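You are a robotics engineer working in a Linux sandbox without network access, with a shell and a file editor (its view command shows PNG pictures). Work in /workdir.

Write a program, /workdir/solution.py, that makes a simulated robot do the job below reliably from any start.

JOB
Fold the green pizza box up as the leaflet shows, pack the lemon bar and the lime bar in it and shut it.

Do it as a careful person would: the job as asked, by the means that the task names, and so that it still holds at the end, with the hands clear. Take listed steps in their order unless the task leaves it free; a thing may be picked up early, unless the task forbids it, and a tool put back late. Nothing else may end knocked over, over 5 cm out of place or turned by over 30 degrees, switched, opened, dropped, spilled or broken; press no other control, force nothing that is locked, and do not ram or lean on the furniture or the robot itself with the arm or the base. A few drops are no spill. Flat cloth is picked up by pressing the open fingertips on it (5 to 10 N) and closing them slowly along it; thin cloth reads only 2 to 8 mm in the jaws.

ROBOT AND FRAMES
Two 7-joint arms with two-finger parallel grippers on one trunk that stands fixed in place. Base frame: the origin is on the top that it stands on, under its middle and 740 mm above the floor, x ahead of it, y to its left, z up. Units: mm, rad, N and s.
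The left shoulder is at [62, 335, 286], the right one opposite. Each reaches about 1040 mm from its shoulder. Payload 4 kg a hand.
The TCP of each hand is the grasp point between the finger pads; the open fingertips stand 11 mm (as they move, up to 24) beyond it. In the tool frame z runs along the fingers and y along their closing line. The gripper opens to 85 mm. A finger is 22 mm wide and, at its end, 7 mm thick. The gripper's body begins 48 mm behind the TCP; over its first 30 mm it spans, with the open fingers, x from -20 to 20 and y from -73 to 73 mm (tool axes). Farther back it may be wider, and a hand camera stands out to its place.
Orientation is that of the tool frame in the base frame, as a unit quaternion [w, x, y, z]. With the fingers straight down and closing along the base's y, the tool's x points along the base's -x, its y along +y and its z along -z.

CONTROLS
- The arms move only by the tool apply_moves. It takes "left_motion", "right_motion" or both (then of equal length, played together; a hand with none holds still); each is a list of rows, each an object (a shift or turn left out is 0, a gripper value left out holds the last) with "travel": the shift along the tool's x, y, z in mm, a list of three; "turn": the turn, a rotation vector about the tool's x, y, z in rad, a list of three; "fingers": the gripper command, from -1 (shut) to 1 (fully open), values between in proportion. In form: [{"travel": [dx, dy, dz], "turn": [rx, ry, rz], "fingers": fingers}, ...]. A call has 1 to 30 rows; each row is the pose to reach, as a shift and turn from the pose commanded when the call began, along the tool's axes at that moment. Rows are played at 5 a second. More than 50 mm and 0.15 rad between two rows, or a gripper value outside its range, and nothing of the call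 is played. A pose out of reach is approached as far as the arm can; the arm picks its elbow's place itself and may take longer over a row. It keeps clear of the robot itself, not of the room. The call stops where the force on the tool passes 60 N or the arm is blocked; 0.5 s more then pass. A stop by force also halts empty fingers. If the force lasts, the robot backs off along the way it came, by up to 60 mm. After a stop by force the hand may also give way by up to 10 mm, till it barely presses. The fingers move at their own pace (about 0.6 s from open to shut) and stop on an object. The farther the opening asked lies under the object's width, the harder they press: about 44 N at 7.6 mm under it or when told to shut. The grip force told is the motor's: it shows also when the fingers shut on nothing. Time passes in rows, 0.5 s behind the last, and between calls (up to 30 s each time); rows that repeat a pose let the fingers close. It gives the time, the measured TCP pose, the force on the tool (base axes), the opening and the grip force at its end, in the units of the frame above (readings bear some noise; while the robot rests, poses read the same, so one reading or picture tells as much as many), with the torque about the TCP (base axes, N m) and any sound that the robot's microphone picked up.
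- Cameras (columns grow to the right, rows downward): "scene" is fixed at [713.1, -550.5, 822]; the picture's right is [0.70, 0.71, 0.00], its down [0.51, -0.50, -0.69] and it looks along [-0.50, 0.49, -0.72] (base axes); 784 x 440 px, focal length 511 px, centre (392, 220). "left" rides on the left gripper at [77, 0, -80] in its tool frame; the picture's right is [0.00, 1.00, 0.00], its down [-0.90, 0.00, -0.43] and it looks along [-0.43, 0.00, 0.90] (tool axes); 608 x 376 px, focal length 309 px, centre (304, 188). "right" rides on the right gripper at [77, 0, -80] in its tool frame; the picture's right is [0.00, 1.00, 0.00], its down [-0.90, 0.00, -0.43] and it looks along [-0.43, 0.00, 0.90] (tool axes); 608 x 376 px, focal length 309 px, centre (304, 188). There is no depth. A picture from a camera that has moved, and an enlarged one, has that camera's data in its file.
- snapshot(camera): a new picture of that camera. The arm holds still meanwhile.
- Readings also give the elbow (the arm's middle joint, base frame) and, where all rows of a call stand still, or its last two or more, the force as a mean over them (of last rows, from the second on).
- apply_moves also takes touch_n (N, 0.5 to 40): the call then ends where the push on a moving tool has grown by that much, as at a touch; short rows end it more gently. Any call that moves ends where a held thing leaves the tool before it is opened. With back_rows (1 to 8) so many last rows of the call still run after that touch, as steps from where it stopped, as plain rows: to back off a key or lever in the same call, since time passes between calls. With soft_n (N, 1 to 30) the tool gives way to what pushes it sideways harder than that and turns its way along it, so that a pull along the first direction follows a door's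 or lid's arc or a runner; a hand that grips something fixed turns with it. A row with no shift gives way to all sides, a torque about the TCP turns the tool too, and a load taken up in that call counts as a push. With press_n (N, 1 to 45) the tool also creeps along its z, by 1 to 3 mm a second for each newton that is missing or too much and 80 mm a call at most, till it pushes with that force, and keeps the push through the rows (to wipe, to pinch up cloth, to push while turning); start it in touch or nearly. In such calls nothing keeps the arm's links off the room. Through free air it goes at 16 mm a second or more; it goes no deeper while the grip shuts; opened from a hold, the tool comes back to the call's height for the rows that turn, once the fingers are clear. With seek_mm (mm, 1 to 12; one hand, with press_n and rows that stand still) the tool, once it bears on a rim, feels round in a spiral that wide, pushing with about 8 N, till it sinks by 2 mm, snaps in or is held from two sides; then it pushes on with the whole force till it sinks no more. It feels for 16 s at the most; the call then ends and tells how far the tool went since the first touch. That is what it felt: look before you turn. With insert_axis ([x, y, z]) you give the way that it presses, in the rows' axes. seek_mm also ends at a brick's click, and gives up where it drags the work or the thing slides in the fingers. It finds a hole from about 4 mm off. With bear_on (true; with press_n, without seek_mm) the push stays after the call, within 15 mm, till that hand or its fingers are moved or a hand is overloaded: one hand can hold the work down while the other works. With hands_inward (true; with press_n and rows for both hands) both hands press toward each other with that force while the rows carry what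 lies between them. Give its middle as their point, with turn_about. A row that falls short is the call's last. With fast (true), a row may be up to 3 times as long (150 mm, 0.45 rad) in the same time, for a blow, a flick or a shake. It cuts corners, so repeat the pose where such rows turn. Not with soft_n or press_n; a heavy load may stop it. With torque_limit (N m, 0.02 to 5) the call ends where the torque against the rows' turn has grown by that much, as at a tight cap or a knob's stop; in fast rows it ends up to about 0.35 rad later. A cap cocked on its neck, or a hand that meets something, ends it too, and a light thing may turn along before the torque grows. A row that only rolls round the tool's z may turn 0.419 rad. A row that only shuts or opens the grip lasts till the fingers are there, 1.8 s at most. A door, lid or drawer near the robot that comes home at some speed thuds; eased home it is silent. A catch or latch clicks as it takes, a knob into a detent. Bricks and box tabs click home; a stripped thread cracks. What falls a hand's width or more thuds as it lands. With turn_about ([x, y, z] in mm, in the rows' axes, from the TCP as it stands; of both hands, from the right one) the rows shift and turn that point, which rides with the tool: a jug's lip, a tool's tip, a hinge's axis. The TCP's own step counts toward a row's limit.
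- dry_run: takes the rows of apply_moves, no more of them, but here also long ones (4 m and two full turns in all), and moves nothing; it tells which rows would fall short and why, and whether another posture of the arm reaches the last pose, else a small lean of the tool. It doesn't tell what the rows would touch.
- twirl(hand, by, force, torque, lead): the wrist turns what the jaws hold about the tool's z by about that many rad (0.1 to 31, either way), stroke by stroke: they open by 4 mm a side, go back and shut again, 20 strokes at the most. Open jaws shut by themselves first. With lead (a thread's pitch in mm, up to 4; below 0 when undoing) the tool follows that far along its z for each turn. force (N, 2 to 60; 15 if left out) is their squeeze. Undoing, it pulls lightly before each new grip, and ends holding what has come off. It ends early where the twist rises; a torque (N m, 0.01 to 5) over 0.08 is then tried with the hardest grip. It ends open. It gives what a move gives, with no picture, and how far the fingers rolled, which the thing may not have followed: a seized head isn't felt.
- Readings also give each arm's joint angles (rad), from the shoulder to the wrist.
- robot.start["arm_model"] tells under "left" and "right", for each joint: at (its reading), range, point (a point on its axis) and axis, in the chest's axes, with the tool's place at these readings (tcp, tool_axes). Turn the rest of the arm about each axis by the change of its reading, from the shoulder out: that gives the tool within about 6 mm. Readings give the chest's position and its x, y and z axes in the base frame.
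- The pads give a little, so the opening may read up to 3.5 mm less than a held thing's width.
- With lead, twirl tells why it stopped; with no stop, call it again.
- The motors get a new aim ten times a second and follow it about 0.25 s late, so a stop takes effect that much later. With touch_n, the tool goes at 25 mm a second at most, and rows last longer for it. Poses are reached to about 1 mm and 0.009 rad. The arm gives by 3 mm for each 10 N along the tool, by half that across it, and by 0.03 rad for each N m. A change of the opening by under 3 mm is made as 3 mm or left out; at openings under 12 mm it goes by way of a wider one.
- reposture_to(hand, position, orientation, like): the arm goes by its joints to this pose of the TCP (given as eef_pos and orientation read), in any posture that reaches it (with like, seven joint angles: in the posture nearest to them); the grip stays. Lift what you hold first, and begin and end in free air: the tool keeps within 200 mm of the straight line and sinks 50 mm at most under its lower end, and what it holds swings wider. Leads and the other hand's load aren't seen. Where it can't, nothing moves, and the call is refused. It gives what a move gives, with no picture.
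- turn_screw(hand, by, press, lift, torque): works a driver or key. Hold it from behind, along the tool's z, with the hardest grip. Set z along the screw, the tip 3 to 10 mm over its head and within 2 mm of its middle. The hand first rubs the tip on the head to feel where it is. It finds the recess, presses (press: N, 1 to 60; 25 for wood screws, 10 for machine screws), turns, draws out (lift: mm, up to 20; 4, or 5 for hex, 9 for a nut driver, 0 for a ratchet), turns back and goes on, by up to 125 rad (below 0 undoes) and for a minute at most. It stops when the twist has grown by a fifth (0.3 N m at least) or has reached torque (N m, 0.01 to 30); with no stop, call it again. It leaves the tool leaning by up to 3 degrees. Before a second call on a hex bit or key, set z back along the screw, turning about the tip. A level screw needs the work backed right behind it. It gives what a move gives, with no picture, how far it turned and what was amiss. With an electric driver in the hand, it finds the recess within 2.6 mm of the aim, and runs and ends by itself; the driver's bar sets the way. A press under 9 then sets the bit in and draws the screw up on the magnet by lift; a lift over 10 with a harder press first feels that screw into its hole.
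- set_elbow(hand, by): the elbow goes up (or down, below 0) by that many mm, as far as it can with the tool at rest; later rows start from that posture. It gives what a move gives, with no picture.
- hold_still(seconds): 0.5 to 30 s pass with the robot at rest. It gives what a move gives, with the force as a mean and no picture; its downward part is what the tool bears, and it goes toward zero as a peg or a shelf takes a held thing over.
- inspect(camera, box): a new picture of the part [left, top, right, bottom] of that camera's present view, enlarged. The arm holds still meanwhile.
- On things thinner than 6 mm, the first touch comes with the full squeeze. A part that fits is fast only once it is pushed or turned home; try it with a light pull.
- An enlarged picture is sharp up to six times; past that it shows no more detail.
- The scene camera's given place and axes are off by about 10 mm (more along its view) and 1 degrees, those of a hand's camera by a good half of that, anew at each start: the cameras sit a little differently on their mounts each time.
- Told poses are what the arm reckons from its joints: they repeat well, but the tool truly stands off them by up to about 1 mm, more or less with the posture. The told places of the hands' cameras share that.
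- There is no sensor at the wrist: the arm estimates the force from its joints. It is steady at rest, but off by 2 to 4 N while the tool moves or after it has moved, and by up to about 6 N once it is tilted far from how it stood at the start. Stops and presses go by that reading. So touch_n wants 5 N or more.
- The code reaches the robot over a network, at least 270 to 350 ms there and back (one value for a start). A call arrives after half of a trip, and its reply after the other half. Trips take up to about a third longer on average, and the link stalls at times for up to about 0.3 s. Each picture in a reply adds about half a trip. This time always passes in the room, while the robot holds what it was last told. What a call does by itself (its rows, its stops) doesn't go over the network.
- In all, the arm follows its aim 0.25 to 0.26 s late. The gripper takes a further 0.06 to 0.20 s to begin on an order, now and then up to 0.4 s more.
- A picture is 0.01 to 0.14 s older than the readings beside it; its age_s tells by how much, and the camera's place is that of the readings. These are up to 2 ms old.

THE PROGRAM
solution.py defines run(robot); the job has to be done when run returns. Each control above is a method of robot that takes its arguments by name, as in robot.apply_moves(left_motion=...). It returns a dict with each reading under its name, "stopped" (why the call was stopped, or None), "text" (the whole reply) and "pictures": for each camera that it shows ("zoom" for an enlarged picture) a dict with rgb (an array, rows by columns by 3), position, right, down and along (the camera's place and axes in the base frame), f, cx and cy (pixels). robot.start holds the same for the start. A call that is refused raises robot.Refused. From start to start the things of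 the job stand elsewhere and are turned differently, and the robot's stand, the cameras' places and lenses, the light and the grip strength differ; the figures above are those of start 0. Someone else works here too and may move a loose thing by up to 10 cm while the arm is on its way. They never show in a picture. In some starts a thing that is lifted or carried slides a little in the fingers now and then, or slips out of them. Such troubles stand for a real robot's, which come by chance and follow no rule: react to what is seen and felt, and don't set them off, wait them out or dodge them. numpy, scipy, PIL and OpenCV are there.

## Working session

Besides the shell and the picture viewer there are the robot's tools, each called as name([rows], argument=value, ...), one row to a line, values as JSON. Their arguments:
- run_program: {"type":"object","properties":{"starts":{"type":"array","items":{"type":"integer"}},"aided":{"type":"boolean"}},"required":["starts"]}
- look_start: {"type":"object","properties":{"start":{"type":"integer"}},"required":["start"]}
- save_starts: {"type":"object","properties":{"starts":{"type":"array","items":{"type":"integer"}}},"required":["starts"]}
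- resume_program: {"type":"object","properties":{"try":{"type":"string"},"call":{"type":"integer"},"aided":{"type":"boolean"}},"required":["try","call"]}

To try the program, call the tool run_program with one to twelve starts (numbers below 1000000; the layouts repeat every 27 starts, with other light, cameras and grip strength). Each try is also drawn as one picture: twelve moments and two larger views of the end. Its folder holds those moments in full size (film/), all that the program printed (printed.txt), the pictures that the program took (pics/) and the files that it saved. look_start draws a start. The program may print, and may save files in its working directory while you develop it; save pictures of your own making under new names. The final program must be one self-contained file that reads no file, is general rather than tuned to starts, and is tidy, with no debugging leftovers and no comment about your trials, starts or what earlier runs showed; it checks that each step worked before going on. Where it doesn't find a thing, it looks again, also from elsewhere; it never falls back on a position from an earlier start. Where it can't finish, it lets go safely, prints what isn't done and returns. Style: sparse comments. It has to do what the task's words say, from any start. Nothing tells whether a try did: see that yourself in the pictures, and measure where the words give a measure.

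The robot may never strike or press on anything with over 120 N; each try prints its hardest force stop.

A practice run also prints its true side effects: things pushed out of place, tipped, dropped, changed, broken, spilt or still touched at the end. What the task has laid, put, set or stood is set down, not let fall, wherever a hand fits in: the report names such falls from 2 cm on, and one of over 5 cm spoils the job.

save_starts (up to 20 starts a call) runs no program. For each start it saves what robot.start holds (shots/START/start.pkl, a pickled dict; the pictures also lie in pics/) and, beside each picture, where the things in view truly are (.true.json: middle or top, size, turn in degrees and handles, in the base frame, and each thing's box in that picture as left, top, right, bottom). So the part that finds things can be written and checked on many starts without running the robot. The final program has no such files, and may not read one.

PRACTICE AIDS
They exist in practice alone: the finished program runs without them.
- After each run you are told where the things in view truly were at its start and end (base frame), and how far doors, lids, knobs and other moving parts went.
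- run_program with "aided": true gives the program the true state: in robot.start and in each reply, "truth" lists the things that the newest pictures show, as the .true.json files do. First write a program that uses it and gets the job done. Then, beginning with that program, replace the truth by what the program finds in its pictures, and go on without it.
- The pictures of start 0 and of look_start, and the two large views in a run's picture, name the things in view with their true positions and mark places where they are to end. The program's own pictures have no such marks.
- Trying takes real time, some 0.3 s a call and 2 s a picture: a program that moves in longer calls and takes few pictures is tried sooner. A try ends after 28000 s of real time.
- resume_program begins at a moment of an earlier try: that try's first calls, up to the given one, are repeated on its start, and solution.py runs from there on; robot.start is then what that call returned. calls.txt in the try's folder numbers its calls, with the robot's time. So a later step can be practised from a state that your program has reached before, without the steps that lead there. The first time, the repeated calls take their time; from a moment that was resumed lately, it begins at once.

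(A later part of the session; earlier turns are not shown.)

```bash
cd /workdir; wc -l src/*.py; cat src/a_geom.py
```

```text
  276 src/a_geom.py
  306 src/b_vision.py
  103 src/c_arms.py
  389 src/d_jobs.py
  151 src/e_plan.py
 1225 total
"""Folds the green pizza box, packs the lemon bar and the lime bar in it and shuts it."""
import functools
import itertools
import re
from typing import NamedTuple

import cv2
import numpy as np
from scipy import ndimage, optimize
from scipy.spatial import cKDTree
from scipy.spatial.transform import Rotation

HANDS = ("left", "right")
SIDE = {"left": 1, "right": -1}
OTHER = {"left": "right", "right": "left"}
UP = np.array([0.0, 0.0, 1.0])


class Trouble(Exception):
    pass


# ---------------------------------------------------------------- geometry (mm, degrees)

def sin(a):
    return np.sin(np.radians(a))


def cos(a):
    return np.cos(np.radians(a))


def angle_of(x, y):
    return np.degrees(np.arctan2(y, x))


def wrap(a, period=360):
    return (a + period / 2) % period - period / 2


def norm(v):
    return np.sqrt(np.einsum("...i,...i->...", v, v))


def turn(v):
    return Rotation.from_rotvec(np.radians(np.reshape(v, (-1, 3)))).as_matrix().reshape(np.shape(v) + (3,))


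def turn_of(R):
    return np.degrees(Rotation.from_matrix(R).as_rotvec())


def yaw(a):
    return turn(np.multiply.outer(a, UP))


def tool(heading, lean=(0, 0)):
    """Fingers down, camera toward the heading, wrist leaning toward the vector lean."""
    return turn(np.asarray(lean, float) @ [[0, 1, 0], [-1, 0, 0]]) @ yaw(heading) @ np.diag([1.0, -1.0, -1.0])


def stance(R):
    """Heading and lean of tool orientations."""
    back = -R[..., 2]
    x = R[..., 0] - (back + UP) * (R[..., 2, 0] / (1 + back[..., 2]))[..., None]
    flat = norm(back[..., :2]) + 1e-9
    return angle_of(x[..., 0], x[..., 1]), back[..., :2] * (angle_of(back[..., 2], flat) / flat)[..., None]


class Pose(NamedTuple):
    p: np.ndarray
    R: np.ndarray
    w: float = 0.0

    def raised(self, dz):
        return self._replace(p=self.p + dz * UP)

    def opened(self, w):
        return self._replace(w=w)

    def placed(self, spot):
        """From the frame of a thing at spot (x, y, yaw) into the base frame."""
        return Pose(place(self.p, spot), yaw(spot[2]) @ self.R, self.w)

    def mirrored(self, sx):
        M = np.diag([sx, 1, 1])
        return Pose(M @ self.p, M @ self.R @ np.diag([1, sx, 1]), self.w)


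def place(points, spot):
    return np.asarray(points, float) @ yaw(spot[2]).T + [spot[0], spot[1], 0]


def place_all(points, spots):
    moved = points.reshape(-1, 3) @ yaw(spots[:, 2]).swapaxes(1, 2) + (spots * [1, 1, 0])[:, None]
    return moved.reshape(len(spots), *points.shape)


def unplace(points, spot):
    return (np.asarray(points, float) - [spot[0], spot[1], 0]) @ yaw(spot[2])


def between(poses, step, twist=8.0):
    """Rows that lead in straight lines from the first pose through the others."""
    rows = []
    for a, b in zip(poses, poses[1:]):
        d = turn_of(a.R.T @ b.R)
        n = max(1, int(np.ceil(max(norm(b.p - a.p) / step, norm(d) / twist) - 1e-6)))
        rows += [Pose(a.p + (b.p - a.p) * k / n, a.R @ turn(d * k / n), b.w) for k in range(1, n + 1)]
    return rows


# ---------------------------------------------------------------- the robot's shape

UPPER_ARM, FOREARM, WRIST = 420.8, 314.4, 309.5
LENS = np.array([77.0, 0.0, -80.0])
LENS_TILT = 25.6


def shoulder(hand):
    return np.array([62.0, 335.0 * SIDE[hand], 286.0])


def tip_reach(w):
    return np.sqrt(57.5 ** 2 - (w / 2 - 5.5) ** 2) - 33


def tip_at(x, y, z, R, edge=0.0, w=0.0):
    """Pose with the fingertip (or its edge along the tool's x) over x, y and its lowest corner at height z."""
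    t = tip_reach(w)
    corners = np.array([[a, b, t] for a in (-11, 11) for b in (-w / 2 - 6.5, w / 2 + 6.5)]) @ R.T
    p = np.array([x, y, 0.0]) - R @ [edge, 0, t]
    p[2] = z - corners[:, 2].min()
    return Pose(p, R, w)


def lens_at(point, heading):
    """Pose with the hand camera at point, looking straight down."""
    R = tool(heading) @ turn([0, LENS_TILT, 0])
    return Pose(np.asarray(point, float) - R @ LENS, R)


def hand_balls(w):
    """Balls (x, y, z, radius) that fill the hand, in the tool frame; the first four are the pads."""
    t, half = tip_reach(w), w / 2
    paired = [(0, half + 1, t - 11, 11), (0, half + 4, t - 27, 12), (0, half + 9, t - 49, 19),
              (0, 27 + 0.6 * half, -43, 19), (0, 44 + 0.24 * half, -63, 19), (-33, 14, -105, 24), (54, 28, -161, 21)]
    single = [(0, 0, -58, 20), (78, 0, -91, 20), (52, 0, -105, 14), (54, 0, -161, 21), (0, 0, -104, 42)]
    single += [(0, 0, z, 45) for z in range(-135, -311, -35)]
    return np.array([(x, s * y, z, r) for x, y, z, r in paired for s in (-1, 1)] + single, float)


def balls_of(poses):
    """Centres (pose, ball, xyz) and radii of the hand's balls."""
    return np.array([hand_balls(q.w)[:, :3] @ q.R.T + q.p for q in poses]), hand_balls(0)[:, 3]


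def arm_shape(hand, p, R):
    """Elbow and wrist with the elbow up, the roll of the last joint, and the slack to the arm's limits."""
    wrist = p - WRIST * R[..., 2]
    d = wrist - shoulder(hand)
    far, out, bearing = norm(d), norm(d[..., :2]), angle_of(d[..., 0], d[..., 1])
    bend = np.clip((UPPER_ARM ** 2 + far ** 2 - FOREARM ** 2) / (2 * UPPER_ARM * far), -1, 1)
    rise = angle_of(out, d[..., 2]) + np.degrees(np.arccos(bend))
    elbow = shoulder(hand) + UPPER_ARM * np.stack([cos(rise) * cos(bearing), cos(rise) * sin(bearing), sin(rise)], -1)
    nod = np.degrees(np.arccos(np.clip(((wrist - elbow) * R[..., 2]).sum(-1) / FOREARM, -1, 1)))
    roll = wrap(stance(R)[0] - bearing)
    slack = np.minimum.reduce([far - 245, 725 - far, out - 90, 2 * (112 - nod), 168 - abs(roll), 2 * (168 - abs(bearing))])
    return elbow, wrist, roll, slack


def arm_balls(hand, elbow, wrist):
    top = shoulder(hand)
    centres = [top + (elbow - top) * k for k in (0.4, 0.7, 1.0)] + [elbow + (wrist - elbow) * k for k in (0.25, 0.5, 0.75, 1.0)]
    return np.stack(centres, -2), np.array([62.0] * 3 + [58.0] * 4)


def joints_for(hand, pose):
    elbow, wrist, roll, _ = arm_shape(hand, pose.p, pose.R)
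    d = wrist - shoulder(hand)
    bearing = angle_of(d[0], d[1])
    out = np.array([cos(bearing), sin(bearing), 0])
    slopes = [angle_of(v[2], v @ out) % 360 for v in (elbow - shoulder(hand), wrist - elbow, pose.R[:, 2])]
    slopes[0] = wrap(slopes[0])
    return np.radians([-SIDE[hand] * bearing, slopes[0], 0, slopes[1] - slopes[0], 0, slopes[2] - slopes[1], -SIDE[hand] * roll])


def ball_gap(a, ra, b, rb):
    return (norm(a[..., :, None, :] - b[..., None, :, :]) - ra[:, None] - rb).min((-1, -2))


def trunk_gap(P):
    """Distance from points to the mast and the arms' columns."""
    x, y, z = P[..., 0], abs(P[..., 1]), P[..., 2]
    foot = np.hypot(np.maximum(np.hypot(x + 5, y) - 48, 0), np.maximum(z - 120, 0))
    bracket = norm(np.maximum(np.stack([abs(x + 30) - 100, y - 25, abs(z - 83) - 13], -1), 0))
    k = np.clip((-0.29 * (x + 5) + 0.957 * (z - 95)), 0, 900)
    pole = norm(np.stack([x + 5 + 0.29 * k, y, z - 95 - 0.957 * k], -1)) - 30
    column = np.hypot(np.hypot(x - 60, y - 330), np.maximum(z - 286, 0)) - np.interp(z, [200, 250], [47, 58])
    return np.minimum.reduce([foot, bracket, pole, column])


# ---------------------------------------------------------------- the box
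# Box frame: origin under the middle of the floor, y toward the lid. Outlines are those of the flat blank.

CARD = 3.0
SIDE_X, END_Y, WALL, LID_X, LID_LENGTH, FLAP = 76.5, 81.5, 51.0, 72.0, 152.5, 43.0
FLAP_Y = END_Y + WALL + LID_LENGTH
BAR = np.array([109.0, 49.0, 19.0])


def both_halves(half):
    return [(-x, y) for x, y in half[::-1]] + half


def panel_table():
    """name: (parent, outline); the hinge is the outline's closing edge."""
    table = {
        "floor": (None, [(-76.5, -81.5), (76.5, -81.5), (76.5, 81.5), (-76.5, 81.5)]),
        "front": ("floor", both_halves([(77, -132.5), (77, -81.5)])),
        "rim": ("front", both_halves([(73, -139.8), (73, -132.5)])),
        "inner": ("rim", both_halves([(25, -188), (27, -191.2), (57, -191.2), (59, -188), (71, -188), (73, -139.8)])),
        "back": ("floor", both_halves([(76.5, 132.5), (76.5, 81.5)])),
        "lid": ("back", both_halves([(72, 285), (72, 132.5)])),
        "flap": ("lid", both_halves([(56, 328), (67.5, 285)])),
    }
    for sx in (-1, 1):
        table["side", sx] = ("floor", [(sx * x, y) for x, y in [(76.5, -78), (127.5, -78), (127.5, 78), (76.5, 78)]])
        wing = [(72, 139), (90, 147), (104, 161), (112, 175), (115, 187), (115, 263), (72, 279)]
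        table["wing", sx] = ("lid", [(sx * x, y) for x, y in wing])
        for sy in (-1, 1):
            ear = [(79.5, 78), (79.5, 137), (115.5, 137), (125.5, 117), (125.5, 78)]
            table["ear", sx, sy] = (("side", sx), [(sx * x, sy * y) for x, y in ear])
    return {name: (parent, np.array([(x, y, CARD / 2) for x, y in outline])) for name, (parent, outline) in table.items()}


PANELS = panel_table()


def folded(angles):
    """name: (R, t) that takes the flat panel to its place in the box frame."""
    moves = {"floor": (np.eye(3), np.zeros(3))}
    for name, (parent, outline) in PANELS.items():
        if parent:
            axis = (outline[-1] - outline[0]) / norm(outline[-1] - outline[0])
            axis *= np.sign(np.cross(axis, outline.mean(0) - outline[0])[2])
            R = turn(axis * angles.get(name, 0))
            Rp, tp = moves[parent]
            moves[name] = (Rp @ R, Rp @ (outline[0] - R @ outline[0]) + tp)
    return moves


def inside(outline, P):
    a, b = outline[:, :2], np.roll(outline[:, :2], -1, 0)
    x, y = P[..., 0, None], P[..., 1, None]
    spans = (a[:, 1] > y) != (b[:, 1] > y)
    return (spans & (x < a[:, 0] + (y - a[:, 1]) * (b[:, 0] - a[:, 0]) / (b[:, 1] - a[:, 1] + 1e-9))).sum(-1) % 2 == 1


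def along_edge(a, b, step, ends=0.0):
    n = max(1, int(round(norm(b - a) / step)))
    return a + (b - a) * (np.arange(n)[:, None] + ends) / n


def box_points(angles, step=12.0, names=None, filled=True):
    points = []
    for name, (R, t) in folded(angles).items():
        if names is None or name in names:
            outline = PANELS[name][1]
            flat = [along_edge(a, b, step) for a, b in zip(outline, np.roll(outline, -1, 0))]
            if filled:
                lo, hi = outline.min(0), outline.max(0)
                grid = np.mgrid[lo[0] + step / 2:hi[0]:step, lo[1] + step / 2:hi[1]:step, CARD / 2:CARD:CARD].reshape(3, -1).T
                flat.append(grid[inside(outline, grid)])
            points.append(np.vstack(flat) @ R.T + t)
    return np.vstack(points)
```

```bash
cd /workdir; cat src/c_arms.py; cat src/d_jobs.py
```

```text
# ---------------------------------------------------------------- moving the arms

class Arms:
    def __init__(self, robot, room):
        self.robot, self.room, self.last = robot, room, robot.start
        self.aim = {h: self.pose(h) for h in HANDS}
        self.heard = ""

    def pose(self, hand):
        w, x, y, z = self.last[hand + "_orientation"]
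        return Pose(np.array(self.last[hand + "_eef_pos"], float), Rotation.from_quat([x, y, z, w]).as_matrix(), min(85, self.width(hand)))

    def width(self, hand):
        return self.last[hand + "_gripper_width"]

    def force(self, hand):
        return np.array(self.last[hand + "_contact_force"], float)

    def settle(self, hands):
        for h in hands:
            self.aim[h] = self.pose(h).opened(self.aim[h].w)

    def take(self, reply):
        self.last = reply
        self.heard += " ".join(line for line in reply["text"].split("\n") if line.startswith("heard"))

    def play(self, rows, carrying=False, **options):
        """Plays rows of poses; gives why it stopped early, or None."""
        n = max(map(len, rows.values()))
        rows = {h: r + r[-1:] * (n - len(r)) for h, r in rows.items()}
        for _ in range(n // 30 + 12):
            motion = {}
            for h, r in rows.items():
                p, R, _ = self.aim[h]
                motion[h + "_motion"] = [{"travel": ((q.p - p) @ R).tolist(), "turn": np.radians(turn_of(R.T @ q.R)).tolist(),
                                          "fingers": float(np.clip(q.w / 42.5 - 1, -1, 1))} for q in r[:30]]
            self.take(self.robot.apply_moves(**motion, **options))
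            why = self.last["stopped"]
            row = re.search(r"row (\d+)", why or "")
            done = int(row.group(1)) if row else min(30, len(rows[h]))
            for h, r in rows.items():
                self.aim[h] = r[done - 1]
            if "out of reach" in self.last["text"]:
                self.settle(rows)
                raise Trouble("a pose was out of reach")
            if why:
                self.settle(HANDS)
                if "held thing" not in why or carrying:
                    return why
                lead = {h: between([self.aim[h], r[done - 1]], 30) for h, r in rows.items()}
                n = max(map(len, lead.values()))
                rows = {h: lead[h] + lead[h][-1:] * (n - len(lead[h])) + r[done:] for h, r in rows.items()}
                continue
            rows = {h: r[30:] for h, r in rows.items()}
            if not rows[h]:
                return None
        return "stopped too often"

    def move(self, hand, way, step=30, **options):
        """Straight lines through the poses, at step mm a row."""
        return self.play({hand: between([self.aim[hand], *way], step)}, **options)

    def must(self, hand, way, step=30):
        why = self.move(hand, way, step)
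        if why:
            raise Trouble(why)

    def grip(self, hand, w):
        self.play({hand: [self.aim[hand].opened(w)] * 3})

    def wait(self, seconds):
        self.take(self.robot.hold_still(seconds=seconds))

    def reposture(self, hand, pose):
        x, y, z, w = Rotation.from_matrix(pose.R).as_quat().tolist()
        self.take(self.robot.reposture_to(hand=hand, position=pose.p.tolist(), orientation=[w, x, y, z],
                                          like=joints_for(hand, pose).tolist()))
        self.aim[hand] = pose.opened(self.aim[hand].w)
        if self.last["stopped"]:
            self.settle(HANDS)
            raise Trouble(self.last["stopped"])

    def sweep(self, hand, a, b, bulge=0.0):
        """Rows round the shoulder that keep the last joint within its range."""
        def polar(q):
            _, wrist, roll, _ = arm_shape(hand, q.p, q.R)
            d = wrist - shoulder(hand)
            return np.r_[angle_of(d[0], d[1]), norm(d[:2]), q.p[2], roll, stance(q.R)[1]]

        def pose_at(k):
            bearing, out, z, roll, *lean = start + (end - start) * k
            out += bulge * sin(180 * k)
            R = tool(bearing + roll, lean)
            p = shoulder(hand) + out * np.array([cos(bearing), sin(bearing), 0]) + WRIST * R[:, 2]
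            return Pose(np.r_[p[:2], z], R, b.w)

        start, end = polar(a), polar(b)
        coarse = [pose_at(k) for k in np.linspace(0, 1, 5)]
        n = 4 * max(max(norm(v.p - u.p) / 42, norm(turn_of(u.R.T @ v.R)) / 7.6) for u, v in zip(coarse, coarse[1:]))
        n = max(1, int(np.ceil(n)))
        return [pose_at(k / n) for k in range(1, n + 1)]


# ---------------------------------------------------------------- the steps of the job, in the box frame

HOVER = 144.0
SIDES, WINGS = ([(kind, sx) for sx in (-1, 1)] for kind in ("side", "wing"))
EARS = [("ear", sx, sy) for sx in (-1, 1) for sy in (-1, 1)]
SIDES_UP = {**dict.fromkeys(SIDES, 92), **dict.fromkeys(EARS, -35)}
EARS_IN = {**dict.fromkeys(SIDES, 89), **dict.fromkeys(EARS, 90)}
TRAY = {**EARS_IN, "front": 90, "rim": 81, "inner": 98}
LID_READY = {**TRAY, **dict.fromkeys(WINGS, 61), "flap": 100}
OPEN_BOX = {**LID_READY, "back": 40}
SHUT_BOX = {**LID_READY, **dict.fromkeys(WINGS, 88), "back": 90, "lid": 90}


class Way(NamedTuple):
    """A manner in which one hand can play its part: key poses from hovering on, and what the step makes its rows from."""
    poses: list
    at: object
    cost: float
    line: float = 0.0
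    footing: tuple = ()


def over(pose):
    return pose.raised(max(HOVER - pose.p[2], 50))


def toward(heading, length):
    return length * np.array([cos(heading), sin(heading)])


def stances(leans):
    """Tool orientations that lean about one of their own axes only, so that the pads bear on a face or an edge."""
    for heading in range(0, 360, 45):
        yield tool(heading), 0.0
        for lean, way in itertools.product(leans, range(0, 360, 90)):
            yield tool(heading, toward(heading + way, lean)), (lean / 20) ** 2


def holders(places, angles, leans=(10, 18)):
    """Ways to press the card onto the table at one of the places (x, y, cost, line)."""
    walls = cKDTree(box_points(angles, 6))
    for (x, y, cost, line), (R, strain) in itertools.product(places, stances(leans)):
        q = tip_at(x, y, CARD, R)
        centres, radii = balls_of([q])
        if (walls.query(centres[0, 4:])[0] - radii[4:]).min() > 3:
            yield Way([over(q), q], q, cost + 0.6 * strain, line, (x, y, 0))


class Step:
    """parts: the ways for each hand; shapes: the box as it passes; watch: hinge -> range to look for it in afterwards."""
    drags_first, wall = False, None
    watch = {}

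    def follows(self, angles):
        return {}


class Fold(Step):
    """Lifts a panel by its edge and bends it well past upright, since the crease springs back."""

    def __init__(self, panel, hinge, length, before, bend, least, lines, holds):
        self.name, self.panel, self.hinge, self.length, self.bend, self.least = "folding up a " + (panel if panel == "flap" else panel[0]), panel, hinge, length, bend, least
        self.ears = [ear for ear in EARS if panel == ("side", ear[1])]
        self.shapes = [{**before, panel: a, **dict.fromkeys(self.ears, b)} for a, b in ((20, 0), (55, 0), (90, -40))]
        self.watch = {panel: (0, 112), **dict.fromkeys(self.ears, (-60, 5))}
        places = [(*place([u, v, 0], hinge)[:2], abs(v) / 120, v) for u, v in holds]
        self.parts = [list(self.workers(lines)), list(holders(places, {**before, **dict.fromkeys(SIDES, 92)}))]

    def workers(self, lines):
        for v, heading, lean in itertools.product(lines, (0, 180), (0, -10, 10, -19, 19)):
            def at(u, z, v=v, heading=heading, lean=lean):
                R = tool(heading, (np.clip((z - 10 - u) / 3, 0, 10) * (z > 10), lean))
                return Pose([u, v, z + 6.5 * abs(sin(lean))] - R @ [-11 * cos(heading), 0, tip_reach(0)], R).placed(self.hinge)
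            poses = [over(at(self.length + 5, 0)), at(self.length + 5, 0), at(-24, 3), at(*self.arc(80)), at(*self.arc(self.bend))]
            yield Way(poses, at, abs(v) / 150 + (lean / 18) ** 2, v)

    def arc(self, a):
        r = self.length - 9
        return r * cos(a) + 1.5 * sin(a), max(4, 1.5 + r * sin(a) - 1.5 * cos(a))

    def perform(self, angles, attempt, hand, holder):
        at, length, now = hand.at, self.length, angles.get(self.panel, 0)
        holder.hold(38)
        if now < 45:
            table = hand.feel_table(lambda z: at(-24, z)) - 0.4 * attempt
            hand.go(15, at(-24, 8), at(length + 5, 8))
            depth = hand.push(lambda d: at(length - d, table), 12)
            r = length - depth
            hand.go(12, *[at(r * cos(a), r * sin(a) + table) for a in (10, 20, 30)], at(length + 5, 22), at(length + 5, table))
            stroke, bend = [at(r, table), at(r - 1, 6), at(r - 4, 12), at(r - 9, 19)], self.bend
        else:
            hand.go(30, at(length + 5, 27))
            stroke, bend = [], self.bend + (6 if now > 0.8 * self.least else 0)
        hand.go(8, *stroke, *[at(*self.arc(a)) for a in np.linspace(42, bend, 11)])
        hand.arms.wait(5)
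        hand.go(20, *[at(*self.arc(a)) for a in np.arange(bend - 25, 60, -25)], at(length - 5, 0.8 * length))

    def done(self, angles):
        return angles.get(self.panel, 0) >= self.least


class Ear(Step):
    """Sweeps an ear inward with the closed fingers, then sets its side upright again."""

    def __init__(self, panel):
        self.name, self.panel, (_, self.sx, self.sy) = "turning an ear in", panel, panel
        self.shapes, self.watch = [SIDES_UP, EARS_IN], {panel: (-60, 125)}
        places = [(-42 * self.sx, 0, 0, 0), (0, -45 * self.sy, 0, 0), (0, 200 if self.sy < 0 else -125, 0.2, 0)]
        self.parts = [list(self.workers()), list(holders(places, EARS_IN, (12,)))]

    def workers(self):
        for R, strain in stances((12,)):
            pads = np.array([[x, y, z] for x in (-11, 11) for y in (-6.5, 6.5) for z in (0, -30)]) @ R.T

            def touch(point, normal, z, R=R, pads=pads):
                point, normal = (np.array([self.sx, self.sy]) * v for v in (point, normal))
                return tip_at(*point + normal * (CARD / 2 - (pads[:, :2] @ normal).min()), z, R)

            def at(a, touch=touch):
                return touch([81, 78] + toward(a + 90, 38), toward(a, 1), 18)
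            yield Way([over(at(-62)), at(-62), at(45), at(156)], (at, touch), strain)

    def perform(self, angles, attempt, hand, holder):
        (at, touch), now = hand.at, angles.get(self.panel, 0)
        holder.hold(20)
        first, bend = min(now - 27, 45), 155 + (7 if now > 70 else 0)
        hand.go(30, over(at(first)), at(first))
        hand.go(12, *[at(a) for a in np.linspace(first, bend, 14)])
        hand.arms.wait(3)
        hand.go(18, *[at(a) for a in (135, 115, 95, 75, 55)])
        push = lambda u, z: touch([SIDE_X + u, 45], [1, 0], z)
        hand.go(25, at(55).raised(45), push(18, 63), push(18, 33))
        hand.go(10, push(-1, 33), push(-1, 33), push(-1, 33), push(18, 33))

    def done(self, angles):
        return angles.get(self.panel, 0) >= 84


class LiftFront(Step):
    """Takes the whole front flap off the table by friction on its side edge."""
    name, shapes, watch = "lifting the front wall", [{**EARS_IN, "front": a} for a in (12, 50)], {"front": (0, 60)}

    def __init__(self):
        ways = []
        for sx, heading, lean in itertools.product((-1, 1), (0, 180), (0, -8, 8, -14, 14)):
            def at(d, a, z=0.0, sx=sx, R=tool(heading, (0, lean)), edge=-11 * cos(heading)):
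                return tip_at(71.6 + d, -END_Y - 92 * cos(a), z + 92 * sin(a), R, edge).mirrored(sx)
            ways.append(Way([over(at(8, 0)), at(8, 0), at(-18, 0), at(-6, 50)], at, (lean / 16) ** 2, 0, (50 * sx, -170, 0)))
        self.parts = [ways, list(holders([(0, -10, 0, 0), (0, 30, 0.3, 0)], EARS_IN))]

    def perform(self, angles, attempt, hand, holder):
        at = hand.at
        holder.hold(38)
        table = hand.feel_table(lambda z: at(-18, 0, z)) - 0.4 * attempt
        depth = 5 + 1.5 * attempt
        hand.go(12, at(-18, 0, 7), at(5, 0, 7), at(5, 0, table))
        hand.go(6, at(1 - depth, 0, table))
        hand.go(11, *[at(-depth, a) for a in (10, 20, 35, 50)])
        hand.arms.wait(1.5)
        hand.go(20, at(8, 50))

    def done(self, angles):
        return angles.get("front", 0) >= 13


class Crease(Step):
    """Stands the front wall up and wipes its rim and the inner wall over, which breaks both creases."""
    name, watch = "creasing the front wall", {"front": (0, 95), "rim": (0, 90), "inner": (0, 100)}
    shapes = [{**EARS_IN, "front": a} for a in (20, 55)]

    def __init__(self):
        ways = []
        for x, heading, lean in itertools.product((-20, 20), (270, 90), (0, -8, 8)):
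            def at(u, z, x=x, R=tool(heading, (lean, 0)), edge=11 * sin(heading)):
                return tip_at(x, -END_Y - u, z, R, edge)
            ways.append(Way([over(at(115, 0)), at(115, 15), at(0, 80), at(-60, 45)], at, (lean / 10) ** 2))
        self.parts = [ways, list(holders([(x, y, 0, 0) for x in (-30, 30) for y in (58, 170)], EARS_IN))]

    def follows(self, angles):
        return {"front": 51, "rim": 46, "inner": 52}

    def perform(self, angles, attempt, hand, holder):
        at = hand.at
        holder.hold(35)
        hand.go(30, at(115, 15))
        hand.go(10, *[at(108 * cos(a), 80 * sin(a)) for a in (18, 35, 45, 55, 65, 75, 85)], at(1.5, 80))
        hand.go(6, *[at(-1.5 * cos(a) - 28 * sin(a), 52.5 + 28 * cos(a) - 1.5 * sin(a)) for a in range(15, 91, 15)], at(-49, 51))
        sweep = ((15, 22), (30, 22), (45, 26), (60, 26), (70, 30), (80, 30))
        hand.go(6, *[at(-29.3 - r * cos(a) + 1.5 * sin(a), 52.5 - r * sin(a) - 1.5 * cos(a)) for a, r in sweep])
        hand.go(4, at(-26, 21), at(-22, 21))
        hand.arms.wait(2)
        hand.go(10, at(-42, 21), at(-60, 45))

    def done(self, angles):
        return angles.get("front", 0) > 35 and angles.get("rim", 0) + angles.get("inner", 0) > 70


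class Roll(Step):
    """One hand straddles the front wall and pinches the inner wall against it; the other presses the tabs home."""
    name, watch = "locking the front wall", {"front": (30, 95), "rim": (30, 95), "inner": (30, 120)}
    shapes = [{**EARS_IN, "front": 51, "rim": 46, "inner": 52}, TRAY]

    def __init__(self):
        pinchers, pressers = [], []
        for sx in (-1, 1):
            for heading, lean in itertools.product((0, 180), (0, 8, -8)):
                def at(u, z, tilt, w, sx=sx, heading=heading, lean=lean):
                    R = turn([tilt, 0, 0]) @ tool(heading, (lean, 0))
                    outer_tip = [35, -END_Y - u, z + 11 * abs(sin(lean))]
                    return Pose(outer_tip - R @ [0, cos(heading) * w / 2, tip_reach(w)], R, w).mirrored(sx)
                poses = [over(at(70, 43, 30, 50)), at(70, 43, 30, 50), at(6, 40, 30, 45), at(3, 39, 10, 32), at(0, 20, 0, 15), at(0, 20, 0, 7)]
                pinchers.append(Way(poses, at, (lean / 11) ** 2, 100 * sx))
            for hold, heading in itertools.product(holders([(-30 * sx, 58, 0, 0), (0, 170, 0.2, 0)], EARS_IN, (12,)), (90, 180, 270)):
                press = lambda z, sx=sx, R=tool(heading, (-16, 0)): tip_at(-56, -78, z, R).mirrored(sx)
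                if abs(wrap(stance(hold.at.R)[0] - stance(press(0).R)[0])) < 95:
                    pressers.append(Way([hold.poses[0], hold.at, hold.at, hold.at, press(75), press(50)], (hold.at, press), hold.cost, 100 * sx, hold.footing))
        self.parts = [pinchers, pressers]

    def follows(self, angles):
        return {name: TRAY[name] for name in self.watch}

    def perform(self, angles, attempt, hand, helper):
        at, (hold, press) = hand.at, helper.at
        if self.done(angles, 12):
            hand.go(30, over(at(12, 20, 0, 32)), at(12, 20, 0, 32))
        else:
            helper.hold(35, hold)
            hand.go(30, at(70, 43, 30, 50))
            hand.go(10, at(30, 41, 30, 48), at(6, 40, 30, 45))
            hand.go(5, at(4, 40, 25, 39), at(3, 40, 20, 35), at(3, 39, 10, 32), at(3, 33, 0, 26), at(3, 26, 0, 20), at(3, 22, 0, 15))
        hand.go(4, *[at(0, 20, 0, 7)] * 4)
        helper.rise()
        helper.travel(press(75))
        hand.arms.heard = ""
        helper.go(8, press(52))
        for z in (46, 42, 39, 36):
            helper.go(3, press(z))
            if hand.arms.heard.count("click") > 1 or helper.force()[2] > 42:
                break
        self.clicks += hand.arms.heard.count("click")
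        hand.go(10, *[at(3, 20, 0, 14)] * 3, *[at(12, 20, 0, 32)] * 3)

    clicks = 0

    def done(self, angles, slack=0):
        upright = angles.get("front", 0) > 80 and angles.get("rim", 0) + angles.get("inner", 0) > 160
        return upright and (slack or self.clicks > 0)


def pinches(wall):
    """Ways to hold a standing wall between the pads."""
    hinge = (0, 3.5 - END_Y, -90) if wall == "front" else (SIDE_X * wall[1], 0, 90 - 90 * wall[1])
    for v, heading, lean in itertools.product((-42, 0, 42), (90, 270), (0, -10, 10, -20, 20)):
        q = Pose(np.array([0, v, 43.0]), tool(heading, (0, lean)), 30).placed(hinge)
        yield Way([over(q), q], q, abs(v) / 200 + (lean / 22) ** 2)


class RaiseBack(Step):
    """One hand tips the tray so that the other gets behind the lid's end and swings lid and back wall up."""
    name, watch = "raising the back wall", {"back": (0, 70)}
    shapes = [{**LID_READY, "back": a} for a in (8, 30, 60, 90)]

    def __init__(self):
        ways = []
        for x, heading, lean in itertools.product((-20, 20), (90, 270), (0, -8, 8, -16, 16)):
            def at(u, z, x=x, R=tool(heading, (lean, 12)), edge=-11 * sin(heading)):
                return Pose(np.array([x, END_Y + u, z]) - R @ [edge, 0, tip_reach(0) - 14], R)
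            ways.append(Way([over(at(225, 43)), at(225, 43), at(*self.arc(50)), at(*self.arc(95))], at, (lean / 20) ** 2))
        self.parts = [ways, list(pinches("front"))]

    @staticmethod
    def arc(a):
        return 202 * cos(a) + 1.5 * sin(a), 1.5 + 202 * sin(a)

    def perform(self, angles, attempt, hand, holder):
        at, grip, foot = hand.at, holder.at.opened(2), np.array([0, -83, 0])
        tipped = lambda a: Pose(foot + turn([a, 0, 0]) @ (grip.p - foot), turn([a, 0, 0]) @ grip.R, 2)
        holder.pinch()
        hand.go(30, at(225, 43))
        holder.go(5, *map(tipped, (3, 6, 9)))
        hand.go(6, at(198.5 - 1.5 * attempt, 43))
        holder.go(5, *map(tipped, (6, 3, 0)))
        hand.go(20, *[at(*self.arc(a)) for a in (18, 25, 35, 45, 55, 65, 75, 85, 95)])
        hand.arms.wait(5)
        hand.go(20, *[at(*self.arc(a)) for a in range(80, 29, -10)], at(215, 100))
        holder.go(10, *[holder.at] * 3)

    def done(self, angles):
        return angles.get("back", 0) > 25


def bar_grips(z=7.0):
    """Ways to hold a bar by its long sides, in its own frame."""
    for heading, lean in itertools.product((0, 180), (0, -10, 10, -20, 20)):
        q = tip_at(0, 0, z, tool(heading, (lean, 0)), w=46).opened(66)
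        yield Way([over(q), q], q, (lean / 22) ** 2)


class Pack(Step):
    """Sets a bar down in the tray."""
    shapes = [OPEN_BOX]

    def __init__(self, y):
        self.name, self.slot = "packing a bar", np.array([0, y, 0.0])
        placed = [way._replace(poses=[q.opened(54).raised(CARD).placed(self.slot) for q in way.poses]) for way in bar_grips()]
        self.parts = [placed]


def lid_point(back, lid, along, inward):
    """y and z of a point given along the lid from its hinge and inward from its plane."""
    return np.array([END_Y, CARD / 2]) + toward(back, WALL) + toward(back + lid, along) + toward(back + lid + 90, inward)


class LowerLid(Step):
    """Both hands squeeze the wings inward and carry the lid by them till they stick between the sides."""
    name, watch = "bringing the lid down", {"back": (30, 100), "lid": (0, 92)}
    shapes = [{**LID_READY, "back": a, "lid": b} for a, b in ((40, 0), (70, 0), (90, 40))]
    COURSE = ((50, 0, 0), (60, 0, 0), (70, 0, 0), (80, 5, 0), (88, 10, 0), (90, 20, 0), (90, 28, 5), (90, 36, 10), (90, 44, 12),
              (90, 52, 12), (90, 60, 12), (90, 68, 12), (90, 76, 12))

    def __init__(self):
        self.parts = [list(self.squeezers(sx)) for sx in (-1, 1)]

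    def squeezers(self, sx):
        for heading, out, lean in itertools.product((0, 180), (12, 4), (0, -10, 10)):
            def at(x, back, lid, ahead=0, R=tool(heading, (out, lean)), edge=-11 * cos(heading)):
                y, z = lid_point(back, lid, 122, 24)
                return Pose(np.array([x, y - ahead, z]) - R @ [edge, 0, tip_reach(0)], R).mirrored(sx)
            poses = [at(110, 40, 0).raised(55), at(110, 40, 0), at(66, 40, 0), at(66, 90, 20), at(66, 90, 76, 12), at(95, 90, 76, 12)]
            yield Way(poses, at, (lean / 12) ** 2 + (12 - out) / 12)

    def follows(self, angles):
        return {"back": 88, "lid": 58, **dict.fromkeys(WINGS, 88)}

    def perform(self, angles, attempt, *hands):
        def both(step, *course):
            hands[0].together(hands[1], step, *([hand.at(*point) for point in course] for hand in hands))

        back, lid = angles["back"], angles.get("lid", 0)
        both(30, (110, back, lid))
        both(8, (66, back, lid))
        both(11, *[(66, *point) for point in self.COURSE if point[0] + point[1] > back + lid + 4])
        hands[0].arms.wait(5)
        both(8, (95, *self.COURSE[-1]))

    def done(self, angles):
        return angles.get("back", 0) + angles.get("lid", 0) > 135


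class PressLid(Step):
    """Presses the lid home with one finger."""
    name, watch, shapes = "shutting the lid", {"lid": (20, 95)}, [SHUT_BOX]

    def __init__(self):
        ways = []
        for R, strain in stances((12,)):
            def at(a, R=R):
                y, z = lid_point(90, a, 122, -CARD / 2)
                return tip_at(0, y, z + 8 * cos(a), R)
            ways.append(Way([at(40).raised(20), at(60), at(92)], at, strain))
        self.parts = [ways]

    def follows(self, angles):
        return {name: SHUT_BOX[name] for name in ("back", "lid", *WINGS)}

    def perform(self, angles, attempt, hand):
        if hand.go(8, *map(hand.at, (50, 62, 70, 76, 82, 87, 90, 92)), touch_n=18) is None:
            hand.arms.wait(5)
        hand.go(6, hand.pose().raised(12))

    def done(self, angles):
        return angles.get("back", 0) + angles.get("lid", 0) > 174


SIDE_HOLDS = [(-121, -50), (-121, 0), (-121, 50), (-85, -62), (-85, 62)]


def stages():
    """The leaflet's order; the steps of one stage may come in any order."""
    return [
        [Fold(("side", sx), (SIDE_X * sx, 0, 90 - 90 * sx), WALL, {}, 165, 86, (-50, 0, 50), SIDE_HOLDS) for sx in (-1, 1)],
        [Ear(ear) for ear in EARS],
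        [LiftFront()], [Crease()], [Roll()],
        [Fold(("wing", sx), (LID_X * sx, 215, 90 - 90 * sx), FLAP, TRAY, 110, 52, (-22, 35), [(-112, v) for v in (-45, 0, 45)]) for sx in (-1, 1)],
        [Fold("flap", (0, FLAP_Y, 90), FLAP, {**LID_READY, "flap": 0}, 175, 96, (-35, 0, 35), [(-110, v) for v in (-35, 0, 35)])],
        [RaiseBack()], [Pack(44)], [Pack(-19)], [LowerLid()], [PressLid()],
    ]
```

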